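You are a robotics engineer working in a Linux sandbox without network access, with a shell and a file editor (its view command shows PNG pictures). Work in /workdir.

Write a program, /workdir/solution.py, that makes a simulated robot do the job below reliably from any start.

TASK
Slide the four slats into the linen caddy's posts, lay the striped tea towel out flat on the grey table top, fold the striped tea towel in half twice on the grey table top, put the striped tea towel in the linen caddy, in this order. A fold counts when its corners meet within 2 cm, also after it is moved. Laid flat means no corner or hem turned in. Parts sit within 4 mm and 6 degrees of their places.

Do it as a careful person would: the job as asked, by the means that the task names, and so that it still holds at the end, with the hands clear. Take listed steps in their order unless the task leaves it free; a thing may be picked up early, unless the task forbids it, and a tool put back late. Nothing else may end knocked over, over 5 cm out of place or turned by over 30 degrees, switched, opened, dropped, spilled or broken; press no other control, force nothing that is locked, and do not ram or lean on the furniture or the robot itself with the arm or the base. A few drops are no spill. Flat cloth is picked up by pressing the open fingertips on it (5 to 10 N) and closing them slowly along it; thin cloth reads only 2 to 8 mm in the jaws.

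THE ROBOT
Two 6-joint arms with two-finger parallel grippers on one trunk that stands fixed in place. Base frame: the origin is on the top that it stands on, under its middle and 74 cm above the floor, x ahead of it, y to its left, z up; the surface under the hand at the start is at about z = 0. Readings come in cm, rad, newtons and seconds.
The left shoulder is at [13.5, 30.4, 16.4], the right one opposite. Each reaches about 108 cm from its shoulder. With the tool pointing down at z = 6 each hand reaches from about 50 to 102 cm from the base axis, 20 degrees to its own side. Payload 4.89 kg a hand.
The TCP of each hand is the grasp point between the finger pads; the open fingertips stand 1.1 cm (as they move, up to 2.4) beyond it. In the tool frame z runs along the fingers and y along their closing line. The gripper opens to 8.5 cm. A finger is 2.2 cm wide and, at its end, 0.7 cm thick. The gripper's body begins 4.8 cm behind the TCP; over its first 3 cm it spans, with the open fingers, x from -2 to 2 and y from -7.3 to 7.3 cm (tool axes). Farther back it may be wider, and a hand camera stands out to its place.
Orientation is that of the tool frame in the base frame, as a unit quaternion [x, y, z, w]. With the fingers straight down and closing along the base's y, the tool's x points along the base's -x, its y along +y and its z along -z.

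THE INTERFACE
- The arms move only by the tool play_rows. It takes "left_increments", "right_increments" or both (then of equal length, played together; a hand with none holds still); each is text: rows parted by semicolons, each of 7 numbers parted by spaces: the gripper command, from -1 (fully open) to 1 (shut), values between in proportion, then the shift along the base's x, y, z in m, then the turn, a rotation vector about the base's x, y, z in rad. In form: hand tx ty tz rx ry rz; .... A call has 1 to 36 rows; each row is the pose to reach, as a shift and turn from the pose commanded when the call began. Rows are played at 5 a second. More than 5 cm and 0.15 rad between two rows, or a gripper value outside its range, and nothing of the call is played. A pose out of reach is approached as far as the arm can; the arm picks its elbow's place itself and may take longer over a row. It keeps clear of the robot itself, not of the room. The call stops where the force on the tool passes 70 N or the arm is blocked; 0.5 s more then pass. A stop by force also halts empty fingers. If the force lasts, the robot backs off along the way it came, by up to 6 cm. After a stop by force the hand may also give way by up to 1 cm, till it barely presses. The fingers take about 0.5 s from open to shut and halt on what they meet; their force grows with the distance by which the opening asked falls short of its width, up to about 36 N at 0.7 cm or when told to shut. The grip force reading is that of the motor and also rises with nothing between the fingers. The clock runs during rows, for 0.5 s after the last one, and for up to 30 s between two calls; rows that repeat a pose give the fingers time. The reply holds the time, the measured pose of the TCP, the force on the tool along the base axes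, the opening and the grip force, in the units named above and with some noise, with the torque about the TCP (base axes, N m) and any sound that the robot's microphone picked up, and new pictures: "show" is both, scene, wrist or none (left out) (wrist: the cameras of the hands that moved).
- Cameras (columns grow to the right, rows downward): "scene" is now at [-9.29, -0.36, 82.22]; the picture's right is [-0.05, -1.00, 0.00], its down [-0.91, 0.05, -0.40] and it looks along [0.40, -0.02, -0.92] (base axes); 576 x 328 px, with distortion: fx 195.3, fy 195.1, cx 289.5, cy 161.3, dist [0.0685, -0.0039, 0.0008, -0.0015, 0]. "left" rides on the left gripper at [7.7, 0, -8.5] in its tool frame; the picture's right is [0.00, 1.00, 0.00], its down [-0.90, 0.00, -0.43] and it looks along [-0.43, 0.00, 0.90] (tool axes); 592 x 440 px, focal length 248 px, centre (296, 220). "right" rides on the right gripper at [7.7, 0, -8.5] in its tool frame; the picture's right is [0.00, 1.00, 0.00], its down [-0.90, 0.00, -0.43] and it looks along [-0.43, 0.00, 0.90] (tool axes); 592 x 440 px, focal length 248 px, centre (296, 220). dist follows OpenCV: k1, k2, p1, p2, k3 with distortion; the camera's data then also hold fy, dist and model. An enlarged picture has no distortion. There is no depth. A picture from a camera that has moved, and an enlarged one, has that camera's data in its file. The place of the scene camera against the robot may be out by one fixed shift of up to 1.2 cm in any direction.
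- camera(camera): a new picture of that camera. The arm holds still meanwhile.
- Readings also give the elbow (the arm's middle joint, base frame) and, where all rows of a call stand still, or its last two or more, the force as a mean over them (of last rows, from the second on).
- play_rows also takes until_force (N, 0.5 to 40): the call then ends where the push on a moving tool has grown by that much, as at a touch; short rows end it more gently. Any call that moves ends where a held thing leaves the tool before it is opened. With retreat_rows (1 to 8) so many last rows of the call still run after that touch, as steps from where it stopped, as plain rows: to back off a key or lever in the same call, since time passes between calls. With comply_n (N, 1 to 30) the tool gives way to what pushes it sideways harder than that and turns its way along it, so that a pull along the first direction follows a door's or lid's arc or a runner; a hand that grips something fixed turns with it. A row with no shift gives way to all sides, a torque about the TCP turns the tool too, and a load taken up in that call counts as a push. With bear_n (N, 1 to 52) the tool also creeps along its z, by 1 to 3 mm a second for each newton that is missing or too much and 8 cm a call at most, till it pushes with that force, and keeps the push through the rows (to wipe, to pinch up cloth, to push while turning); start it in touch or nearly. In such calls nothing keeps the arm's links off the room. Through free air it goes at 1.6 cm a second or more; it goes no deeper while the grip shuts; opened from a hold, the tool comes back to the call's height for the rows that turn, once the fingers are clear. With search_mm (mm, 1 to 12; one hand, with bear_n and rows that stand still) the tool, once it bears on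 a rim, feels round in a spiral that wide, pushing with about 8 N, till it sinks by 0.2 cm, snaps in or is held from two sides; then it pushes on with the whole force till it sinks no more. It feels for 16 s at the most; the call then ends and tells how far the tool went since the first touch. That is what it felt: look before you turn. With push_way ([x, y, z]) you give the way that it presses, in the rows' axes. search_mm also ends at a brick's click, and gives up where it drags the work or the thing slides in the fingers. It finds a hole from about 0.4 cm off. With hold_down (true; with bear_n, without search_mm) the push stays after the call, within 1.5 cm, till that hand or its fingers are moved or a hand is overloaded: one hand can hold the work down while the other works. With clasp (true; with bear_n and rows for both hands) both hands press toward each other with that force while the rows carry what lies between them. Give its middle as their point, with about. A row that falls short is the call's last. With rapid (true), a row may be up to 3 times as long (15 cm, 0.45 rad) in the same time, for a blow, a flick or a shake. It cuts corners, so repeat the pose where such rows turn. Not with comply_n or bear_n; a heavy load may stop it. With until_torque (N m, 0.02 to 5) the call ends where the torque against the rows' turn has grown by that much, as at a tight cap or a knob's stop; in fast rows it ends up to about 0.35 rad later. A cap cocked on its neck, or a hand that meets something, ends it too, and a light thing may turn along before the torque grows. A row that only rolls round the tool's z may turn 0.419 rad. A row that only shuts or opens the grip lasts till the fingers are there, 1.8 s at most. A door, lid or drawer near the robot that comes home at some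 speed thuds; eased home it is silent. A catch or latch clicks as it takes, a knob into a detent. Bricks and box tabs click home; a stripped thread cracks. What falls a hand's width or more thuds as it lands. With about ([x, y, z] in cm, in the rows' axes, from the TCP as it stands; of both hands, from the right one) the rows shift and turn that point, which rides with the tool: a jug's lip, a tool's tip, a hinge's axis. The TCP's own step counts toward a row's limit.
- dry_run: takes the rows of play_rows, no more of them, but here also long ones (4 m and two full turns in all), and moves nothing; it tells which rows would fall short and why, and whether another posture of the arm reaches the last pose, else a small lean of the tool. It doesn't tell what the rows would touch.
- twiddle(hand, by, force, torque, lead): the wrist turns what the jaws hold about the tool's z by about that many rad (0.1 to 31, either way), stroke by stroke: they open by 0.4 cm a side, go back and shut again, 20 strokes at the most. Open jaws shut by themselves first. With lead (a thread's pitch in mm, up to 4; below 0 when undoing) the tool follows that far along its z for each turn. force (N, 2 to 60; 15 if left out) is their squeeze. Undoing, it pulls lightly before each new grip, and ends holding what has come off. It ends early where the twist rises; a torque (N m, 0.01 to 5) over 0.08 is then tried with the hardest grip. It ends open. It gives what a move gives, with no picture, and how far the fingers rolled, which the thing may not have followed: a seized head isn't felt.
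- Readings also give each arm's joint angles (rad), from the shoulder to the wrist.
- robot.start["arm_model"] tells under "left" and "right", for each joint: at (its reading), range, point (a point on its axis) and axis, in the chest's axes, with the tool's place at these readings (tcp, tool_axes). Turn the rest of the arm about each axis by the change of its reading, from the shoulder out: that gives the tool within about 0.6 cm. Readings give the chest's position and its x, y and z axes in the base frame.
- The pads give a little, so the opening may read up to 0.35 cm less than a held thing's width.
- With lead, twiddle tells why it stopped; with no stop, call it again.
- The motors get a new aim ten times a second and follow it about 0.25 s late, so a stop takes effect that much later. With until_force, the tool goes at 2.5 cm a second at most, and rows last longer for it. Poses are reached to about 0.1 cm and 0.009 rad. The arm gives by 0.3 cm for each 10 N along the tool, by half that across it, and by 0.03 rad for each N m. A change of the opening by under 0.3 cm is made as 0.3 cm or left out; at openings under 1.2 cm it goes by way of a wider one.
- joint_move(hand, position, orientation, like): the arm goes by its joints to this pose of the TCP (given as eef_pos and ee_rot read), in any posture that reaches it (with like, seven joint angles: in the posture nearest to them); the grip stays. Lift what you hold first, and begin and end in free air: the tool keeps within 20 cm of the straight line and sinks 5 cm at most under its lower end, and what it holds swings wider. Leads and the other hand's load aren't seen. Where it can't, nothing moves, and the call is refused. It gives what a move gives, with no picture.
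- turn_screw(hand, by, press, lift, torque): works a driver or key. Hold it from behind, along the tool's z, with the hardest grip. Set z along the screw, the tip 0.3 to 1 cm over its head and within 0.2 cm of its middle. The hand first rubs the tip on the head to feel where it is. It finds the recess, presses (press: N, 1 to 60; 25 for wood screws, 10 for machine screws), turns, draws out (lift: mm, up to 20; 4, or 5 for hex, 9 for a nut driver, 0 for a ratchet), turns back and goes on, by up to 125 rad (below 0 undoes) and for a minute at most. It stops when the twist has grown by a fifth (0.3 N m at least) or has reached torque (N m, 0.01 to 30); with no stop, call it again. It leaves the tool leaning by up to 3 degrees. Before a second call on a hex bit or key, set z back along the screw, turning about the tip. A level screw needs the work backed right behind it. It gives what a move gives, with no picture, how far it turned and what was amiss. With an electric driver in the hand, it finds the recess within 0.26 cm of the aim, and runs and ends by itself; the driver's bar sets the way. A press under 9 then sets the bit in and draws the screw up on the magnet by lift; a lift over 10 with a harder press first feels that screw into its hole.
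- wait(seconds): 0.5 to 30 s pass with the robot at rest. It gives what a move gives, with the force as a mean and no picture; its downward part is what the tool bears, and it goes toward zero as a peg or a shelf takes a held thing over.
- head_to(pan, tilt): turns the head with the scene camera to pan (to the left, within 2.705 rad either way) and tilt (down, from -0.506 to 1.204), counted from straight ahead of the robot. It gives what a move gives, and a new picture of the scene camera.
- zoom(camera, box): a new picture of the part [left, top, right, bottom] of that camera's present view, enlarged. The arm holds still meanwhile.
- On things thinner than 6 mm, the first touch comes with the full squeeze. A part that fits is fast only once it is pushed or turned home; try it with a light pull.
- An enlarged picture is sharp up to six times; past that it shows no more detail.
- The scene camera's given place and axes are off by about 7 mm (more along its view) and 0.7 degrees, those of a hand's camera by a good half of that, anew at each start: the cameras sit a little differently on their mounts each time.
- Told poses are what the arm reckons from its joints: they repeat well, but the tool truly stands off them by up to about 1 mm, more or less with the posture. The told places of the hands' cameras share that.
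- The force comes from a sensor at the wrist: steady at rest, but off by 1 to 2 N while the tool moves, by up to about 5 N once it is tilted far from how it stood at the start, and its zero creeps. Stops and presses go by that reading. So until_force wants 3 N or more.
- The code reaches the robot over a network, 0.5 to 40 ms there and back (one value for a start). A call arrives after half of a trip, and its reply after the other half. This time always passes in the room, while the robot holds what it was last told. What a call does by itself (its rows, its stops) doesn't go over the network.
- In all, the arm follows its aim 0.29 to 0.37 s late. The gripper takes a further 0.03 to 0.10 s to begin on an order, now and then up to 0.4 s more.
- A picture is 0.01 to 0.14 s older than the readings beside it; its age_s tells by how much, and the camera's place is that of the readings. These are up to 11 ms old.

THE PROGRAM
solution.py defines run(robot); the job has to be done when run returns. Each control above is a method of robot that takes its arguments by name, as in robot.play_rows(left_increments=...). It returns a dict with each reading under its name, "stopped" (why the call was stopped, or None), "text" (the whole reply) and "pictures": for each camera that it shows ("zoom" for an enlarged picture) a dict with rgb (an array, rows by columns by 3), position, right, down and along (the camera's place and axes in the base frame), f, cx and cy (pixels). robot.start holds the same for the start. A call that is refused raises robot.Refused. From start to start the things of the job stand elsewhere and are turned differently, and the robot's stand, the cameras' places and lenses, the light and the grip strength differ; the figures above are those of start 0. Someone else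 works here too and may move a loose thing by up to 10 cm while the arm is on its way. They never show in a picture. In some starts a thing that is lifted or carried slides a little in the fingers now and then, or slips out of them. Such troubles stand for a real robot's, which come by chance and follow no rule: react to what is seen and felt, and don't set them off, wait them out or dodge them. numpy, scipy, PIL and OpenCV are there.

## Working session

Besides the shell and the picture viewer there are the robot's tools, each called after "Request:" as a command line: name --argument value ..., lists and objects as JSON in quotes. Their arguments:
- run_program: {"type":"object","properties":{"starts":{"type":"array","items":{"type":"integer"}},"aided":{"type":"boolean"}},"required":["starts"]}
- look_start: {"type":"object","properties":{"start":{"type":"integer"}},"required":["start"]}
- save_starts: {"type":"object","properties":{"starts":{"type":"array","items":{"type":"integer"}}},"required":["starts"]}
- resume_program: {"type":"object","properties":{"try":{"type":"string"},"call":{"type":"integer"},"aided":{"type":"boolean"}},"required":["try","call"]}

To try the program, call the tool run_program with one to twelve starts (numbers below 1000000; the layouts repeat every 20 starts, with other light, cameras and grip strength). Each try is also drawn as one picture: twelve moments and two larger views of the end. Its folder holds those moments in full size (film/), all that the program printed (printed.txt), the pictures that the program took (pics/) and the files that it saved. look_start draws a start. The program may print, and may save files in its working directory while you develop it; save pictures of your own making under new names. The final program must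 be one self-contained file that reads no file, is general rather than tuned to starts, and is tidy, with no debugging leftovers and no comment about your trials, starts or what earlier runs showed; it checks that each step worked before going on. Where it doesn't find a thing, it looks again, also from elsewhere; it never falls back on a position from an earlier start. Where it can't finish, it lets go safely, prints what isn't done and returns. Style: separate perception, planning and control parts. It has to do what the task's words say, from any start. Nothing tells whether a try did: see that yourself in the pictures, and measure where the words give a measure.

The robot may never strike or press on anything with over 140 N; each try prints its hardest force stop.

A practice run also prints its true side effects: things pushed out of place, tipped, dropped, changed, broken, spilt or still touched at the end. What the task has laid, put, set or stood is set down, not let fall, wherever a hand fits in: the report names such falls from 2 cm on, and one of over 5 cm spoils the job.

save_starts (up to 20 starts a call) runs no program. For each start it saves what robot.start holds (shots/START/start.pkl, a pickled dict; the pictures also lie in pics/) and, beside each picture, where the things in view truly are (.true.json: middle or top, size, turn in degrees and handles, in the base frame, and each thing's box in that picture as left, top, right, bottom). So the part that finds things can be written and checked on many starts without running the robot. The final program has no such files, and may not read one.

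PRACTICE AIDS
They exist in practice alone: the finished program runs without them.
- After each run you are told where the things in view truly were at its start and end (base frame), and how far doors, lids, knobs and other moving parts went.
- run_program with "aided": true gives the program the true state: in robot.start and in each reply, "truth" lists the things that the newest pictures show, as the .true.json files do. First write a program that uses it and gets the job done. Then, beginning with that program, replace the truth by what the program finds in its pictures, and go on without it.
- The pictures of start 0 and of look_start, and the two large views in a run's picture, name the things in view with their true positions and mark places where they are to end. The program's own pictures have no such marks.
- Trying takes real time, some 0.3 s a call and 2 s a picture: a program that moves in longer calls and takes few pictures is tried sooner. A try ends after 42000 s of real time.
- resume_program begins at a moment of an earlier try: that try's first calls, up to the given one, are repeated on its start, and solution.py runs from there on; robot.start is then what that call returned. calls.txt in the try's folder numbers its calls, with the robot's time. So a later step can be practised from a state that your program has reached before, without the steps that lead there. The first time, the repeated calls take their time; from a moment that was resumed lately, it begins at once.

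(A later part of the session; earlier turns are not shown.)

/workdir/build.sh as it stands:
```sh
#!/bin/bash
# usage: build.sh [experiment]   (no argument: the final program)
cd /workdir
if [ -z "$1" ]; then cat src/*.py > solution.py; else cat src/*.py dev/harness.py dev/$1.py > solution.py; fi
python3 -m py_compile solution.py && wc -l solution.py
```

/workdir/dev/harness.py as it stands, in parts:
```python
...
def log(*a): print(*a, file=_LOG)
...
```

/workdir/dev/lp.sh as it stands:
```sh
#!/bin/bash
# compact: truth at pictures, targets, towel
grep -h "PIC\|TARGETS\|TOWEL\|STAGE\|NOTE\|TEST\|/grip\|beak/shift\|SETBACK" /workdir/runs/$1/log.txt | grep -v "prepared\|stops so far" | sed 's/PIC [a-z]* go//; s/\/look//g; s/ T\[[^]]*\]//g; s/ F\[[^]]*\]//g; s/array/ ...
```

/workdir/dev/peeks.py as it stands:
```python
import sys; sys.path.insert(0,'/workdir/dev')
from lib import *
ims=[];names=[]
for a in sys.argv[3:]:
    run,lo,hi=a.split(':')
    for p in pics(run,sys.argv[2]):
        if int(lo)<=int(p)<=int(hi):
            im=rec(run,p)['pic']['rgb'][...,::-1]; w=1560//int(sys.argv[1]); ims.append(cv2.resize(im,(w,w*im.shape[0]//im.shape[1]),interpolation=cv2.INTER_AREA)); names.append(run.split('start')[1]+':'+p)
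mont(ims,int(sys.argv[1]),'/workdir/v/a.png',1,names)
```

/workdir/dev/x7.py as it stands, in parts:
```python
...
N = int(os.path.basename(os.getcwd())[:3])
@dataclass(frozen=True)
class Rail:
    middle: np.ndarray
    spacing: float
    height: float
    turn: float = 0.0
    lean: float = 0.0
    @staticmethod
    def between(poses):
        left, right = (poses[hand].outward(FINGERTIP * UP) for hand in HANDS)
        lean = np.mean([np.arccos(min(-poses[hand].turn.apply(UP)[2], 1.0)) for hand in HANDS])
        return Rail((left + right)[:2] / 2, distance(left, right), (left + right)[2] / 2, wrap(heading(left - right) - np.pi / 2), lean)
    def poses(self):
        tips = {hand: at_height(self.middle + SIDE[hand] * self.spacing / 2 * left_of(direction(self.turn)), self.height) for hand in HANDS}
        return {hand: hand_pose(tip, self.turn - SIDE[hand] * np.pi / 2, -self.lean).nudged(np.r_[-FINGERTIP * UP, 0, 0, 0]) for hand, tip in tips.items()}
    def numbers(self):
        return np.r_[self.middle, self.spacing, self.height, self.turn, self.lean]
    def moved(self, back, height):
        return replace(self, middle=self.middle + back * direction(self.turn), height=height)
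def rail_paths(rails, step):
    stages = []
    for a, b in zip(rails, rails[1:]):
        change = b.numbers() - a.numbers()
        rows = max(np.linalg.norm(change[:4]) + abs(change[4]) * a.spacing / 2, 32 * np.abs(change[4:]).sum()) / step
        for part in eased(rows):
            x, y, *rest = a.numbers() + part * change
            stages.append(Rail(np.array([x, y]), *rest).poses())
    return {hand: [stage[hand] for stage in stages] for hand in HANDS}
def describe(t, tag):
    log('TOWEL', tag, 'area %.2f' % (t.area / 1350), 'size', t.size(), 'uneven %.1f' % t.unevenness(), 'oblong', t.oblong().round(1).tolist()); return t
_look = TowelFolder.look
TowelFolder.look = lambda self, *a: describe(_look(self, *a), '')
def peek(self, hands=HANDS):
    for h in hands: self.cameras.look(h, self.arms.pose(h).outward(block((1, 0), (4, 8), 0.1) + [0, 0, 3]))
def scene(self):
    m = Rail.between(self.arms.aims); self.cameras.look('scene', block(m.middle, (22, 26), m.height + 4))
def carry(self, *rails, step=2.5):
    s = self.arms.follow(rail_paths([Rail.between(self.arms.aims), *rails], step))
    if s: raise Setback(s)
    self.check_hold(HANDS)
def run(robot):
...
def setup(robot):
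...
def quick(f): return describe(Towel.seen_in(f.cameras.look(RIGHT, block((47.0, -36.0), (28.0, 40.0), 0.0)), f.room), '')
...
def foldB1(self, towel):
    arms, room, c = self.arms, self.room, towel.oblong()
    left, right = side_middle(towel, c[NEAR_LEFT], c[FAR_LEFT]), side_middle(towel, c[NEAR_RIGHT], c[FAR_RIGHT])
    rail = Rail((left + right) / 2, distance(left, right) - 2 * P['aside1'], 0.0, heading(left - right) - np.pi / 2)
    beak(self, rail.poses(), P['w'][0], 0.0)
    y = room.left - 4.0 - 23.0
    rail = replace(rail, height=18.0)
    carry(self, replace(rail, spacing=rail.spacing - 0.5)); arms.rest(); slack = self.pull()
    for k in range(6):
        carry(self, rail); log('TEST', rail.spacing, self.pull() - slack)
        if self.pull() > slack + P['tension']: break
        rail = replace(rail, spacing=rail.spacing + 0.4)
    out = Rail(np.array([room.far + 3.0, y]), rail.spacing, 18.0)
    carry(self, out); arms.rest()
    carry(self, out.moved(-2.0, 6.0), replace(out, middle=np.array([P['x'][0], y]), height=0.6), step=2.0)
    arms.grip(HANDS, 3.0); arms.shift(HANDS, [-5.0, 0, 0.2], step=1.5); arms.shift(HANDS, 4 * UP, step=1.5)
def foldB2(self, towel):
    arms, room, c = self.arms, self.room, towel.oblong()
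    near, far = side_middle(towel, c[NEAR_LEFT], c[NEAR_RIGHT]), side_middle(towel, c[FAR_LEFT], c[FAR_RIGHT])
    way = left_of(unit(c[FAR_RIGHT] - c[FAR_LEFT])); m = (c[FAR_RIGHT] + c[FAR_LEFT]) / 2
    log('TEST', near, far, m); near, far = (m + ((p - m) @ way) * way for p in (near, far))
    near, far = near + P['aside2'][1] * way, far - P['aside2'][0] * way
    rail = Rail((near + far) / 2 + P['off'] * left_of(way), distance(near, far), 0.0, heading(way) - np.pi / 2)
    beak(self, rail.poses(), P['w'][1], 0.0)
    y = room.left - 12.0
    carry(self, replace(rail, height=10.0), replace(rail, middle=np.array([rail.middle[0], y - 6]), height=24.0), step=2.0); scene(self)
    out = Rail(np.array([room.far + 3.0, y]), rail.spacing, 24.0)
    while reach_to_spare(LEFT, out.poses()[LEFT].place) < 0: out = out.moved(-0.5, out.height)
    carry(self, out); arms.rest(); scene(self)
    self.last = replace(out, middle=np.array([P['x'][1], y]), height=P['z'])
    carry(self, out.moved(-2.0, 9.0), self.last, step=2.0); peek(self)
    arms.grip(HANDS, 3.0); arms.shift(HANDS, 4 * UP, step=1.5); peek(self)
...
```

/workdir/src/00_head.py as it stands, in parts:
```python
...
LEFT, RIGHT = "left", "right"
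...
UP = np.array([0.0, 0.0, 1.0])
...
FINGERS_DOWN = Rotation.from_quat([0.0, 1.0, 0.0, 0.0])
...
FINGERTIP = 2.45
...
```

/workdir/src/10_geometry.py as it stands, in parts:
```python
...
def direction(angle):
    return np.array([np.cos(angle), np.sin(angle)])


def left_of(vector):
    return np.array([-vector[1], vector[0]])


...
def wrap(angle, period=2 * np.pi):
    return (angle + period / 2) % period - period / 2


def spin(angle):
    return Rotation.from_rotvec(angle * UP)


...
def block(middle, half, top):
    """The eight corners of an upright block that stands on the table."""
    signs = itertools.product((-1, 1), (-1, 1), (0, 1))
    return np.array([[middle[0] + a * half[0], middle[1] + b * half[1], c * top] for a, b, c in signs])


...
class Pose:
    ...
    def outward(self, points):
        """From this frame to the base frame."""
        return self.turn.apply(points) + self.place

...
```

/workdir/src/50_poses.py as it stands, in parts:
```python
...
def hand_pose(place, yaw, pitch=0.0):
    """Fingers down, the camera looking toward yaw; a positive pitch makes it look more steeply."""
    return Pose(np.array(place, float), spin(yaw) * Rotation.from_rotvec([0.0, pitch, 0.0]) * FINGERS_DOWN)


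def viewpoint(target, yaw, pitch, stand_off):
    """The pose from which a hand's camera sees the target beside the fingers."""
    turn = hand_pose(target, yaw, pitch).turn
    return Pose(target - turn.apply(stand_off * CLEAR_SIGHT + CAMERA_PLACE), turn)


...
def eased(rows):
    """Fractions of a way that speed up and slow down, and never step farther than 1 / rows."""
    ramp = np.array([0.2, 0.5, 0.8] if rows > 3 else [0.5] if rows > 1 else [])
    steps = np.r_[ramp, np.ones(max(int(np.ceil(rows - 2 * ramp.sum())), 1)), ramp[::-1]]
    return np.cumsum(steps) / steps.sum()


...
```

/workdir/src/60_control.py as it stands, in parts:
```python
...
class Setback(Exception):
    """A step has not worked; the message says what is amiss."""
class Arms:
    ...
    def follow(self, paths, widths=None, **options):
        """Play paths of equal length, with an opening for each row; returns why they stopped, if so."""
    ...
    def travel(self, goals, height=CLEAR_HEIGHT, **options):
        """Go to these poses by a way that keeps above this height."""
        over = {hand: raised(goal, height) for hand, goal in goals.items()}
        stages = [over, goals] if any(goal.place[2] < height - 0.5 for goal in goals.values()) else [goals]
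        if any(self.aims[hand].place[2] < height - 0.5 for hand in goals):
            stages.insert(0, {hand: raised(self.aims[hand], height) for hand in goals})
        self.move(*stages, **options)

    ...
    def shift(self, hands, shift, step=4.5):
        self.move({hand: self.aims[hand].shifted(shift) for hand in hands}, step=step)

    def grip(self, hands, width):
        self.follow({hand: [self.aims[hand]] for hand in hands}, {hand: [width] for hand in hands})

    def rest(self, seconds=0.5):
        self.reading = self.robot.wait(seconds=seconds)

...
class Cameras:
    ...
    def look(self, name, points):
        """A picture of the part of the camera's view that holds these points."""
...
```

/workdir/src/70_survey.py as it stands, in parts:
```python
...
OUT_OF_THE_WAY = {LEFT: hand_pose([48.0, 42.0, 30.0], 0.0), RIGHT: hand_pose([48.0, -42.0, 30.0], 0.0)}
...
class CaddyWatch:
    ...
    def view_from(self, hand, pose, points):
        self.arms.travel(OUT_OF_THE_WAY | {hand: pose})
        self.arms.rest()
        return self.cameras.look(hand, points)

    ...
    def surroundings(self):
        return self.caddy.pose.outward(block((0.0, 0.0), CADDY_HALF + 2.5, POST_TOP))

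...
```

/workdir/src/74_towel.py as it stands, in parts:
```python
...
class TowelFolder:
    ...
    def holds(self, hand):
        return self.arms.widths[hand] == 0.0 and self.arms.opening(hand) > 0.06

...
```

View /workdir/v/a.png

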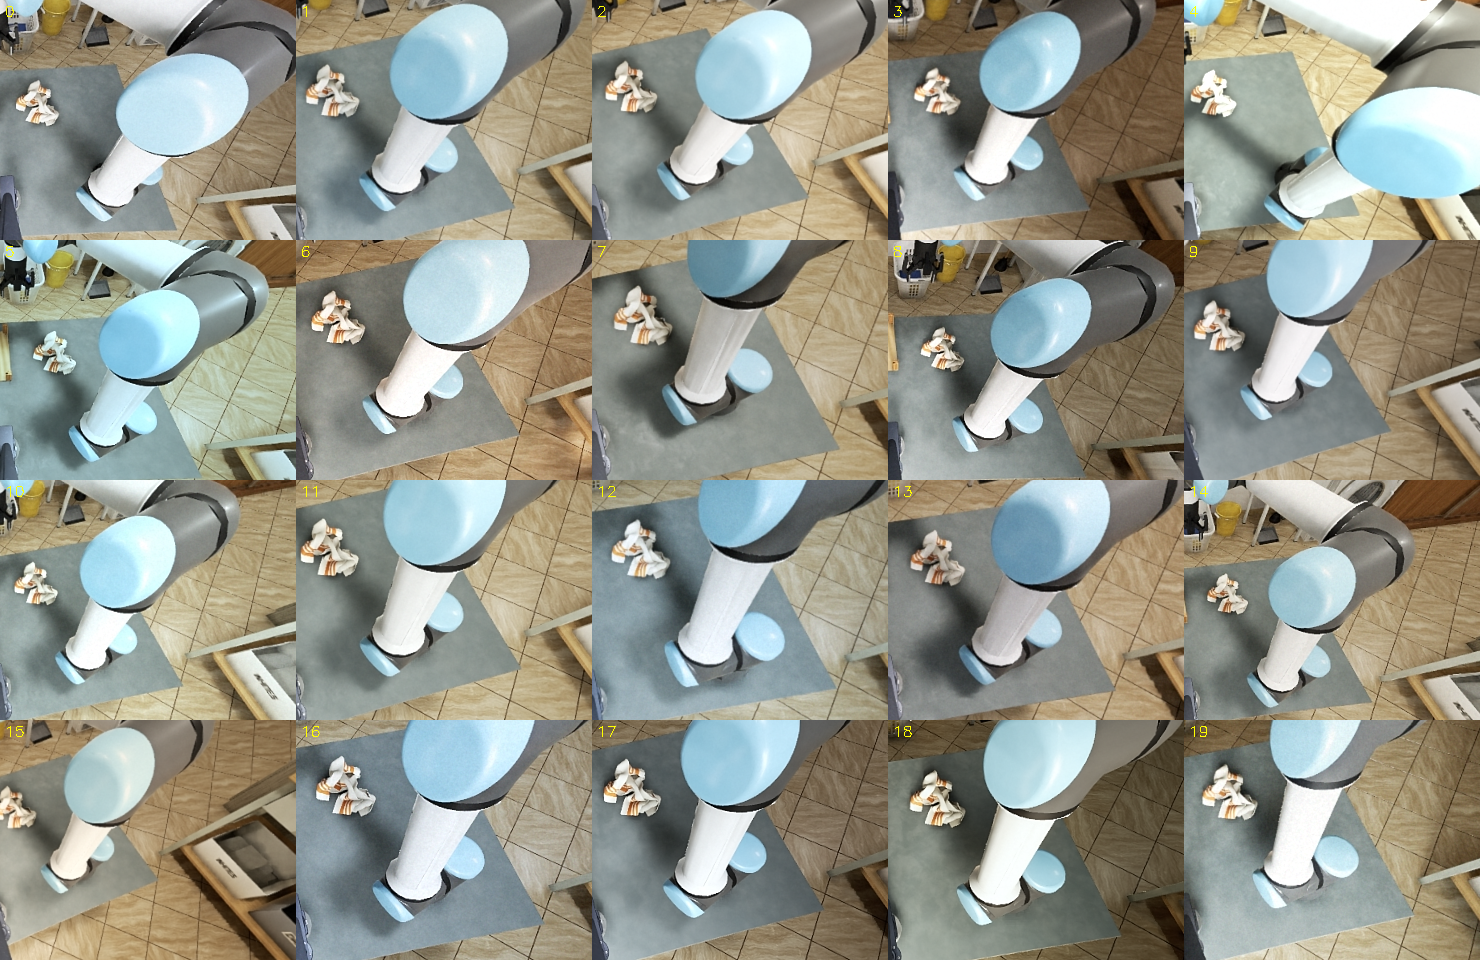

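```bash
cd /workdir; python3 - <<'E'
s=open('dev/base11.py').read()
s=s[:s.index('def foldB2')]
s=s.replace("""    carry(self, out.moved(-2.0, 6.0), replace(out, middle=np.array([P['x'][0], y]), height=0.6), step=2.0)
""","""    carry(self, out.moved(-2.0, 6.0), replace(out, middle=np.array([room.far - 10, y]), height=2.0), replace(out, middle=np.array([P['x'][0] + 5, room.right + 20.5]), height=1.0), replace(out, middle=np.array([P['x'][0], room.right + 20.5]), height=0.6), step=2.0)
""")
s+='''
@dataclass(frozen=True)
class Hold:
    x: float
    y: float
    z: float
    tilt: float = 0.0
    yaw: float = 0.0
    def pose(self):
        turn = spin(self.yaw) * Rotation.from_rotvec([self.tilt, 0.0, 0.0]) * FINGERS_DOWN
        return Pose(np.array([self.x, self.y, self.z]) - turn.apply(FINGERTIP * UP), turn)
    def numbers(self): return np.array([self.x, self.y, self.z, self.tilt, self.yaw])
    @staticmethod
    def of(pose):
        yaw, _, tilt = (pose.turn * FINGERS_DOWN.inv()).as_euler('ZYX')
        return Hold(*pose.outward(FINGERTIP * UP), tilt, yaw)
def lead(self, *holds, step=2.5, width=None):
    path = []; holds = [Hold.of(self.arms.aims[RIGHT]), *holds]
    for a, b in zip(holds, holds[1:]):
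        ch = b.numbers() - a.numbers()
        path += [Hold(*(a.numbers() + p * ch)).pose() for p in eased(max(np.linalg.norm(ch[:3]), 28 * np.linalg.norm(ch[3:])) / step)]
    s = self.arms.follow({RIGHT: path}, None if width is None else {RIGHT: [width] * len(path)})
    if s: raise Setback(s)
def true_corners(self):
    self.cameras.look(LEFT, block((45, -60), (16, 18), 12))
    return np.array([t['own_corners'] for t in self.arms.robot.truth if 'own_corners' in t][0])
def take_edge(self, x):
    arms, e, T = self.arms, self.room.right, P['tilt']
    lead(self, Hold(x, e - 5.0, 0.0, T), width=4.5, step=3.5); lead(self, Hold(x, e - 0.1, 0.3, T), step=1.5); peek(self, [RIGHT])
    arms.grip([RIGHT], 0.0); peek(self, [RIGHT])
def foldE(self):
    arms, e, T = self.arms, self.room.right, P['tilt']
    arms.travel({LEFT: hand_pose([60.0, -12.0, 32.0], -np.pi / 2 - 0.3, -0.7), RIGHT: Hold(45, e - 6, 12).pose()})
    c = true_corners(self); r = c[c[:, 1] < -55].mean(axis=0); x = r[0] - P['aside']; depth = e - 0.1 - r[1]
    take_edge(self, x); free = 46.0 - depth
    lead(self, Hold(x, e + 4, 12, 0.6), Hold(x, e + 10, 44, 0.0), Hold(x, e - 3, 45, 0.0), step=3.0); arms.rest(); true_corners(self)
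    lead(self, Hold(x, e - 1, 30, 0.0), Hold(x, e + 18, 16, -0.7), Hold(x, e + free - 2.5 - 0.8, 4.0, -0.8)); true_corners(self)
    lead(self, Hold(x, e + 21, 17.0, 0.1), step=2.0); peek(self, [RIGHT])
    lead(self, Hold(x, e + 6, 6.0, 1.0), step=2.0); peek(self, [RIGHT])
    c = true_corners(self); low = c[np.argsort(c[:, 2])[:2]].mean(axis=0); x = low[0] - P['aside']
    lead(self, Hold(x, low[1] + depth, 1.8, T), step=1.5); peek(self, [RIGHT]); true_corners(self)
    arms.grip([RIGHT], 1.6); lead(self, Hold(x, low[1] - 1.5, 2.2, T), step=1.0); peek(self, [RIGHT]); log('STAGE fold2')
def stowE(self):
    arms, e, caddy = self.arms, self.room.right, self.watch.caddy.pose
    r = true_corners(self).mean(axis=0); x = r[0] - P['aside']
    take_edge(self, x)
    lead(self, Hold(x, e + 4, 10, 0.6), Hold(x, e + 14, 29, 0.0)); true_corners(self)
    arms.travel({LEFT: OUT_OF_THE_WAY[LEFT]})
    a = wrap(caddy.yaw, np.pi)
    def at(d, z, tilt=0.0): return Hold(*(caddy.place[:2] + d * direction(a) - (7.8 - P['aside']) * left_of(direction(a))), z, tilt, a - np.pi / 2)
    lead(self, at(17.0, 29.0), step=3.0); self.cameras.look('scene', block(arms.aims[RIGHT].place, (18, 18), 30))
    lead(self, at(16.0, 16.0), at(3.0, 8.0, 0.5), at(-5.0, 5.0, 0.3), at(-9.2, 3.0), step=1.8); peek(self, [RIGHT])
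    arms.grip([RIGHT], 1.6); arms.shift([RIGHT], 8 * UP, step=1.5); peek(self, [RIGHT])
'''
open('dev/base12.py','w').write(s)
E
cat dev/base12.py > dev/x7.py; cat >> dev/x7.py <<'E'
P = dict(press=0.22, tension=1.5, aside1=2.2, w=(4.6,), x=(39,), tilt=1.3, aside=6.0)
def go(robot):
    f = setup(robot); t = quick(f)
    foldB1(f, t); log('STAGE fold1')
    foldE(f)
    stowE(f); f.watch.view_from(RIGHT, viewpoint(f.watch.caddy.pose.place, 0.0, 0.1, 42.0), f.watch.surroundings())
E
./build.sh x7
```

```text
1854 solution.py
```

Request:
resume_program --try "015_start2" --call 80 --aided true

```text
start 2: the program ran to its end; ended at 277 s after 71 calls; force stops 0; side effects: none; picture: runs/055_start2/film.png
truly, at the start (base frame, cm): linen caddy middle [46.8, 7.6, 3.2], turned 90.0 degrees; long green slat middle [46.1, 24.2, 3.3], turned 174.0 degrees; short green slat middle [46.5, 27.6, 3.3], turned 174.0 degrees; short green slat middle [46.9, 30.9, 3.3], turned 174.0 degrees; long green slat middle [47.2, 34.3, 3.3], turned 174.0 degrees; striped tea towel middle [44.3, -27.4, 2.1], its own corners [[32.4, -29.8, 0.1], [35.9, -20.3, 0.1], [41.0, -20.1, 0.1], [53.1, -34.0, 0.1]], 21% lying open; grey table top top [27.0, -11.0, 0.0], turned 90.0 degrees; linen caddy top [46.8, 7.6, 0.8], turned 90.0 degrees; slat rack middle [46.7, 29.3, 1.1], turned 84.0 degrees
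truly, at the end (base frame, cm): linen caddy middle [46.8, 7.6, 3.2], turned 90.0 degrees; long green slat middle [46.1, 24.2, 3.3], turned 174.0 degrees; short green slat middle [46.5, 27.6, 3.3], turned 174.0 degrees; short green slat middle [46.9, 30.9, 3.3], turned 174.0 degrees; long green slat middle [47.2, 34.3, 3.3], turned 174.0 degrees; striped tea towel middle [45.4, 7.2, 1.3], its own corners [[34.8, -0.5, 1.5], [35.3, -0.4, 1.3], [33.9, 0.7, 1.0], [34.3, -0.6, 0.9]], 27% lying open; grey table top top [27.0, -11.0, 0.0], turned 90.0 degrees; linen caddy top [46.8, 7.6, 0.8], turned 90.0 degrees; slat rack middle [46.7, 29.3, 1.1], turned 84.0 degrees
```

```bash
cd /workdir; for r in 055_start2; do bash dev/lp.sh $r 150 | tail -n +5; done; python3 dev/peeks.py 5 "" 055_start2:22:90
```

```text
TEST 41.686674550663014 0.10000000000000002
TEST 42.08667455066301 0.4
TEST 42.48667455066301 1.9499999999999997
#25 /foldB1/grip | l [39.08, -29.31, 3.12] y-89.9 op3.04 | r [39.02, -71.84, 3.02] y89.6 op3.04 
STAGE fold1
#29 /foldE/true_corners ([[52.7, -73.5, -1.8], [53.0, -73.3, -1.6], [52.7, -28.0, 0.5], [53.1, -28.8, 0.6]], 0.51, 1.4)
#32 /foldE/take_edge/peek ([[52.6, -73.5, -1.6], [53.0, -73.3, -1.5], [52.7, -28.0, 0.5], [53.1, -28.8, 0.6]], 0.51, 1.4)
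#33 /foldE/take_edge/grip | r [46.9, -73.49, 1.0] y-0.1 op0.28 
#34 /foldE/take_edge/peek ([[52.5, -74.2, -0.5], [52.5, -73.6, -0.5], [52.7, -28.0, 0.5], [53.1, -28.8, 0.6]], 0.51, 1.4)
#37 /foldE/true_corners ([[52.2, -75.8, 47.8], [52.1, -76.5, 46.6], [52.4, -74.3, 0.9], [52.9, -75.0, 2.1]], 0.06, 47.8)
#40 /foldE/true_corners ([[52.3, -27.2, 3.8], [51.7, -28.6, 3.6], [53.1, -73.1, -0.6], [54.6, -72.4, -0.6]], 0.49, 5.5)
#42 /foldE/peek ([[52.4, -51.6, 19.7], [52.3, -51.7, 18.4], [53.1, -73.1, -0.6], [54.6, -72.4, -0.6]], 0.32, 19.8)
#44 /foldE/peek ([[50.5, -69.2, 4.2], [51.0, -68.4, 3.5], [53.1, -73.1, -0.6], [54.6, -72.4, -0.6]], 0.29, 7.3)
#47 /foldE/peek ([[53.1, -73.5, 0.4], [53.7, -72.2, 0.3], [53.2, -73.1, -0.7], [54.6, -72.5, -0.6]], 0.27, 2.9)
#48 /foldE/true_corners ([[53.1, -73.5, 0.4], [53.7, -72.1, 0.3], [53.2, -73.1, -0.7], [54.6, -72.5, -0.6]], 0.27, 2.9)
#49 /foldE/grip | r [47.89, -72.86, 2.45] y-0.0 op1.57 
#51 /foldE/peek ([[53.8, -73.2, 0.3], [54.1, -72.0, 0.4], [53.2, -73.1, -0.7], [54.6, -72.5, -0.6]], 0.27, 2.6)
STAGE fold2
#52 /stowE/true_corners ([[53.8, -73.2, 0.3], [54.1, -72.0, 0.4], [53.2, -73.1, -0.7], [54.6, -72.5, -0.6]], 0.27, 2.6)
#56 /stowE/take_edge/grip | r [48.01, -73.49, 1.06] y-0.0 op0.45 
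#57 /stowE/take_edge/peek ([[53.8, -73.1, 0.5], [54.1, -72.0, 0.5], [53.1, -73.4, 0.1], [54.6, -72.7, -0.3]], 0.27, 2.5)
#59 /stowE/true_corners ([[53.6, -55.7, 31.1], [53.7, -56.1, 29.9], [52.6, -58.4, 31.1], [53.8, -59.8, 30.3]], 0.09, 31.6)
#62 /stowE ([[65.3, 0.3, 31.1], [64.9, 0.4, 30.1], [62.0, 1.9, 30.9], [60.8, 0.6, 30.1]], 0.09, 31.6)
#65 /stowE/peek ([[37.3, -0.1, 5.2], [37.0, 0.1, 4.1], [36.4, 1.0, 5.0], [35.8, -0.3, 3.9]], 0.24, 5.6)
#66 /stowE/grip | r [37.8, 5.72, 5.43] y-89.6 op1.61 
#68 /stowE/peek ([[34.8, -0.5, 1.5], [35.3, -0.4, 1.3], [33.9, 0.7, 1.0], [34.3, -0.6, 0.9]], 0.27, 3.7)
```

View /workdir/v/a.png

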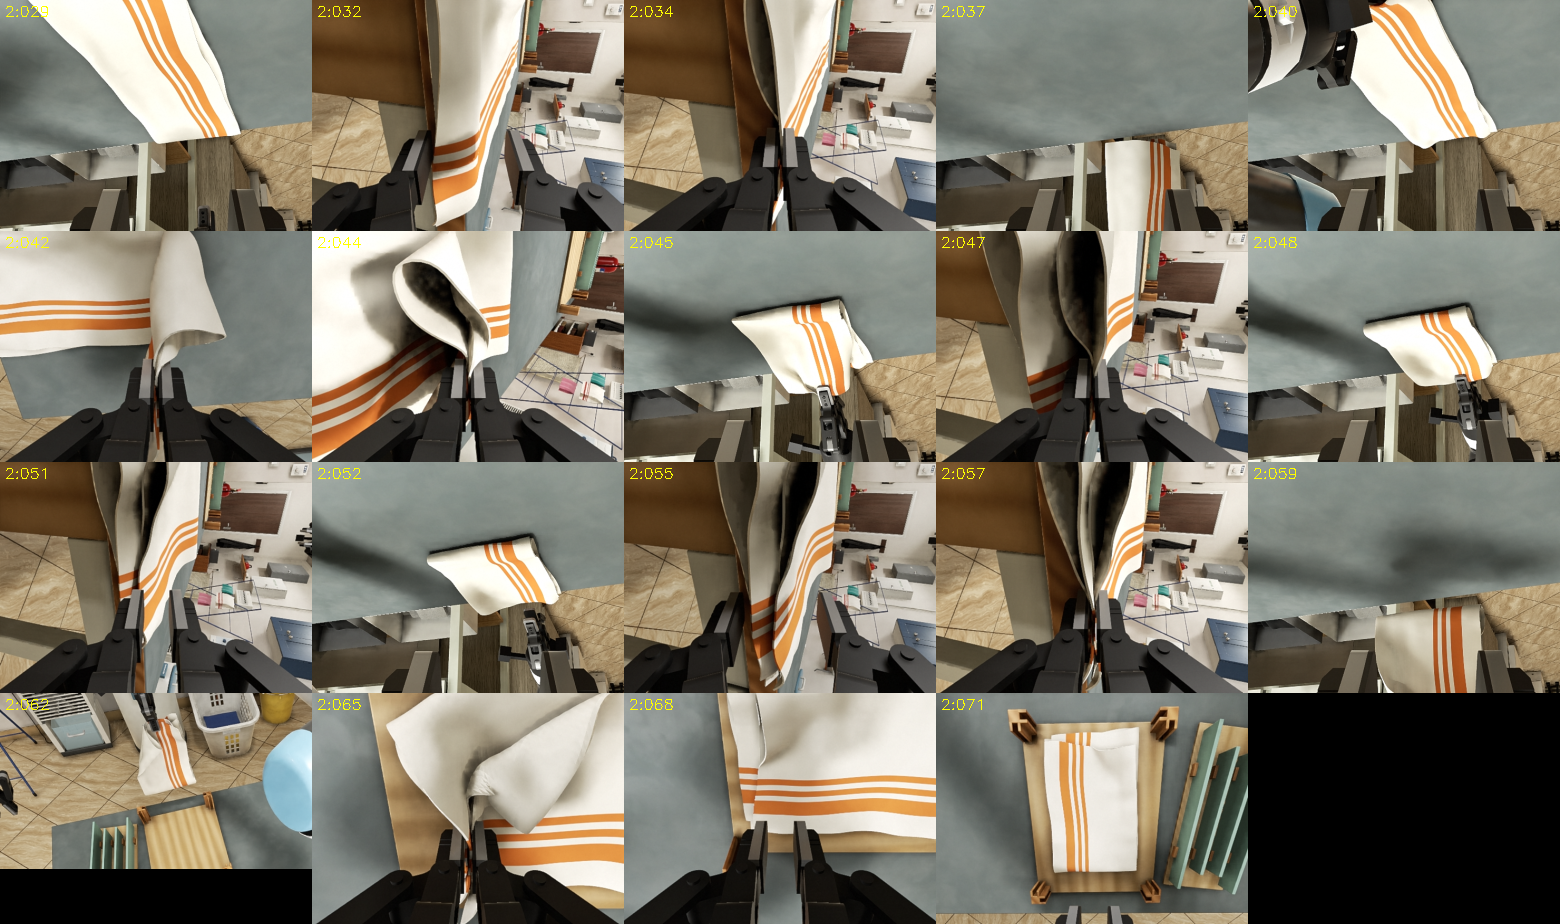

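```bash
cd /workdir; cat dev/looks.py; ls -d runs/01[345]_*; for r in runs/015_*; do echo == $r; cat $r/printed.txt | head -5; grep -h "lay_out [0-9]\|SETBACK\|STAGE\|^TOWEL" $r/log.txt | cut -c1-75; done; python3 dev/looks.py 0.42 runs/015_*
```

```text
import sys; sys.path.insert(0,'/workdir/dev')
from lib import *
import re
def corr(run):
    L=[l for l in open(f'/workdir/runs/{run}/log.txt') if l.startswith('CORR')]
    return {l.split()[1]:np.array(l.split()[2:],float) for l in L}
if __name__=='__main__':
  scale=float(sys.argv[1]); rows=[]
  for run in sys.argv[2:]:
    run=os.path.basename(run); s=int(run.split('start')[1]); ims=[]
    for p in pics(run,'look/overview'):
        r=rec(run,p); t,im=draw_towel(View.of(r['pic']).remounted(corr(run).get(r['cam'],np.zeros(6))),room_of(s),r['truth'],scale=scale)
        im=np.ascontiguousarray(im); cv2.putText(im,f'{s}:{p}',(2,12),0,.4,(0,255,255)); ims.append(im)
    rows.append(ims)
  n=max(map(len,rows)); n=min(n,int(1600/rows[0][0].shape[1]))
  mont([im for r in rows for im in r+[r[0]*0]*(-len(r)%n)],n,'/workdir/v/a.png')
runs/013_start1
runs/014_start0
runs/014_start1
runs/014_start2
runs/014_start3
runs/014_start4
runs/014_start7
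runs/015_start0
runs/015_start1
runs/015_start12
runs/015_start2
runs/015_start3
runs/015_start7
== runs/015_start0
Spreading the towel again: stopped in row 1 (left hand): the held thing left the tool; the commanded pose is now the measured one
FAILED stopped in row 1 (left hand): the held thing left the tool; the commanded pose is now the measured one
TOWEL  area 0.22 size [12.71 17.86 18.64 14.33] uneven 5.5 oblong [[35.6, -
TOWEL  area 0.51 size [12.77 51.21  1.62 46.7 ] uneven 6.0 oblong [[41.4, -
TOWEL  area 0.51 size [14.11 49.72  2.67 44.51] uneven 5.8 oblong [[40.6, -
TOWEL  area 0.47 size [16.13 47.41  1.11 42.45] uneven 6.5 oblong [[39.8, -
  > lay_out 45.051 (0.1s)
TOWEL  area 1.05 size [27.15 46.28 30.01 45.69] uneven 3.2 oblong [[38.8, -
  > lay_out 52.373 (0.1s)
TOWEL  area 0.63 size [28.14 24.86 27.47 54.07] uneven 6.0 oblong [[34.4, -
  > lay_out 43.667 (0.1s)
TOWEL  area 1.07 size [30.99 46.92 30.95 45.72] uneven 1.5 oblong [[34.4, -
  > lay_out 44.064 (0.1s)
TOWEL  area 1.03 size [30.23 46.65 30.54 45.81] uneven 1.5 oblong [[36.3, -
STAGE flat
TOWEL  area 0.56 size [32.65 21.61 32.37 22.34] uneven 1.9 oblong [[32.6, -
STAGE fold1
TOWEL  area 0.31 size [15.77 21.63 15.72 24.2 ] uneven 6.2 oblong [[48.1, -
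STAGE fold2
== runs/015_start1
FAILED the towel is not in the fingers
TOWEL  area 0.22 size [12.6  18.34 18.14 14.7 ] uneven 5.6 oblong [[35.6, -
TOWEL  area 0.51 size [13.78 54.25  1.15 51.59] uneven 6.6 oblong [[40.4, -
  > lay_out 52.324 (0.1s)
TOWEL  area 0.61 size [27.47 22.62 29.41 50.24] uneven 6.2 oblong [[32.1, -
  > lay_out 43.182 (0.1s)
TOWEL  area 1.07 size [31.   46.4  31.01 45.37] uneven 1.5 oblong [[29.7, -
STAGE flat
TOWEL  area 0.45 size [32.72 15.5  32.67 21.91] uneven 9.7 oblong [[30.5, -
STAGE fold1
== runs/015_start12
FAILED the towel is not in the fingers
TOWEL  area 0.22 size [17.68 21.72  8.3  18.6 ] uneven 4.2 oblong [[49.3, -
TOWEL  area 0.48 size [14.46 49.01  1.85 47.92] uneven 3.9 oblong [[39.2, -
  > lay_out 52.389 (0.1s)
TOWEL  area 0.61 size [26.92 22.92 29.7  49.36] uneven 6.3 oblong [[32.0, -
  > lay_out 43.856 (0.1s)
TOWEL  area 1.07 size [31.02 46.53 30.77 45.48] uneven 1.5 oblong [[29.8, -
STAGE flat
TOWEL  area 0.32 size [19.32 25.15 22.31 18.98] uneven 9.2 oblong [[30.4, -
STAGE fold1
== runs/015_start2
Spreading the towel again: the towel is not in the fingers
FAILED the towel is not in the fingers
TOWEL  area 0.22 size [12.54 18.06 18.23 14.86] uneven 5.4 oblong [[35.8, -
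TOWEL  area 0.44 size [19.77 51.59  1.91 46.57] uneven 4.0 oblong [[39.2, -
  > lay_out 43.917 (0.1s)
TOWEL  area 1.07 size [31.24 46.11 30.21 45.87] uneven 1.3 oblong [[30.1, -
TOWEL  area 1.07 size [31.12 45.74 29.82 46.16] uneven 1.3 oblong [[31.8, -
STAGE flat
== runs/015_start3
Spreading the towel again: the towel is not in the fingers
Spreading the towel again: the towel is not in the fingers
FAILED the towel doesn't lie flat
TOWEL  area 0.22 size [15.19 16.84 18.33 14.91] uneven 4.8 oblong [[35.6, -
TOWEL  area 0.44 size [15.33 50.01  0.43 47.86] uneven 4.5 oblong [[40.6, -
TOWEL  area 0.45 size [15.14 48.73  1.07 47.39] uneven 5.7 oblong [[41.8, -
TOWEL  area 0.52 size [ 8.85 40.82 11.44 53.62] uneven 7.5 oblong [[41.2, -
  > lay_out 52.970 (0.1s)
TOWEL  area 0.63 size [28.07 21.99 30.03 53.64] uneven 6.7 oblong [[31.4, -
  > lay_out 43.392 (0.1s)
TOWEL  area 0.46 size [ 3.7  50.08 28.25 45.35] uneven 2.4 oblong [[28.6, -
TOWEL  area 0.43 size [13.26 55.39  0.64 51.16] uneven 9.6 oblong [[39.4, -
  > lay_out 52.139 (0.1s)
TOWEL  area 0.63 size [28.64 23.79 28.03 51.37] uneven 5.9 oblong [[32.7, -
  > lay_out 44.082 (0.1s)
TOWEL  area 0.46 size [ 1.62 52.89 28.57 42.94] uneven 2.1 oblong [[30.8, -
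TOWEL  area 0.39 size [16.16 46.27  0.43 50.94] uneven 3.1 oblong [[35.7, -
TOWEL  area 0.39 size [16.14 44.63  5.85 49.07] uneven 2.8 oblong [[35.3, -
TOWEL  area 0.38 size [ 8.65 48.56  1.83 45.41] uneven 6.7 oblong [[38.3, -
  > lay_out 46.639 (0.1s)
TOWEL  area 0.53 size [13.27 35.84 24.57 45.59] uneven 3.8 oblong [[29.3, -
  > lay_out 42.045 (0.1s)
== runs/015_start7
FAILED the towel is not in the fingers
TOWEL  area 0.21 size [12.42 18.28 18.09 14.79] uneven 5.3 oblong [[30.6, -
TOWEL  area 0.48 size [16.03 49.45  3.38 43.84] uneven 4.6 oblong [[38.8, -
  > lay_out 52.128 (0.1s)
TOWEL  area 0.61 size [26.52 21.96 29.92 50.77] uneven 6.4 oblong [[33.5, -
  > lay_out 43.920 (0.1s)
TOWEL  area 1.06 size [31.03 46.36 31.03 45.41] uneven 1.5 oblong [[29.4, -
STAGE flat
TOWEL  area 0.31 size [29.73 14.43 25.3  17.85] uneven 9.6 oblong [[31.7, -
STAGE fold1
```

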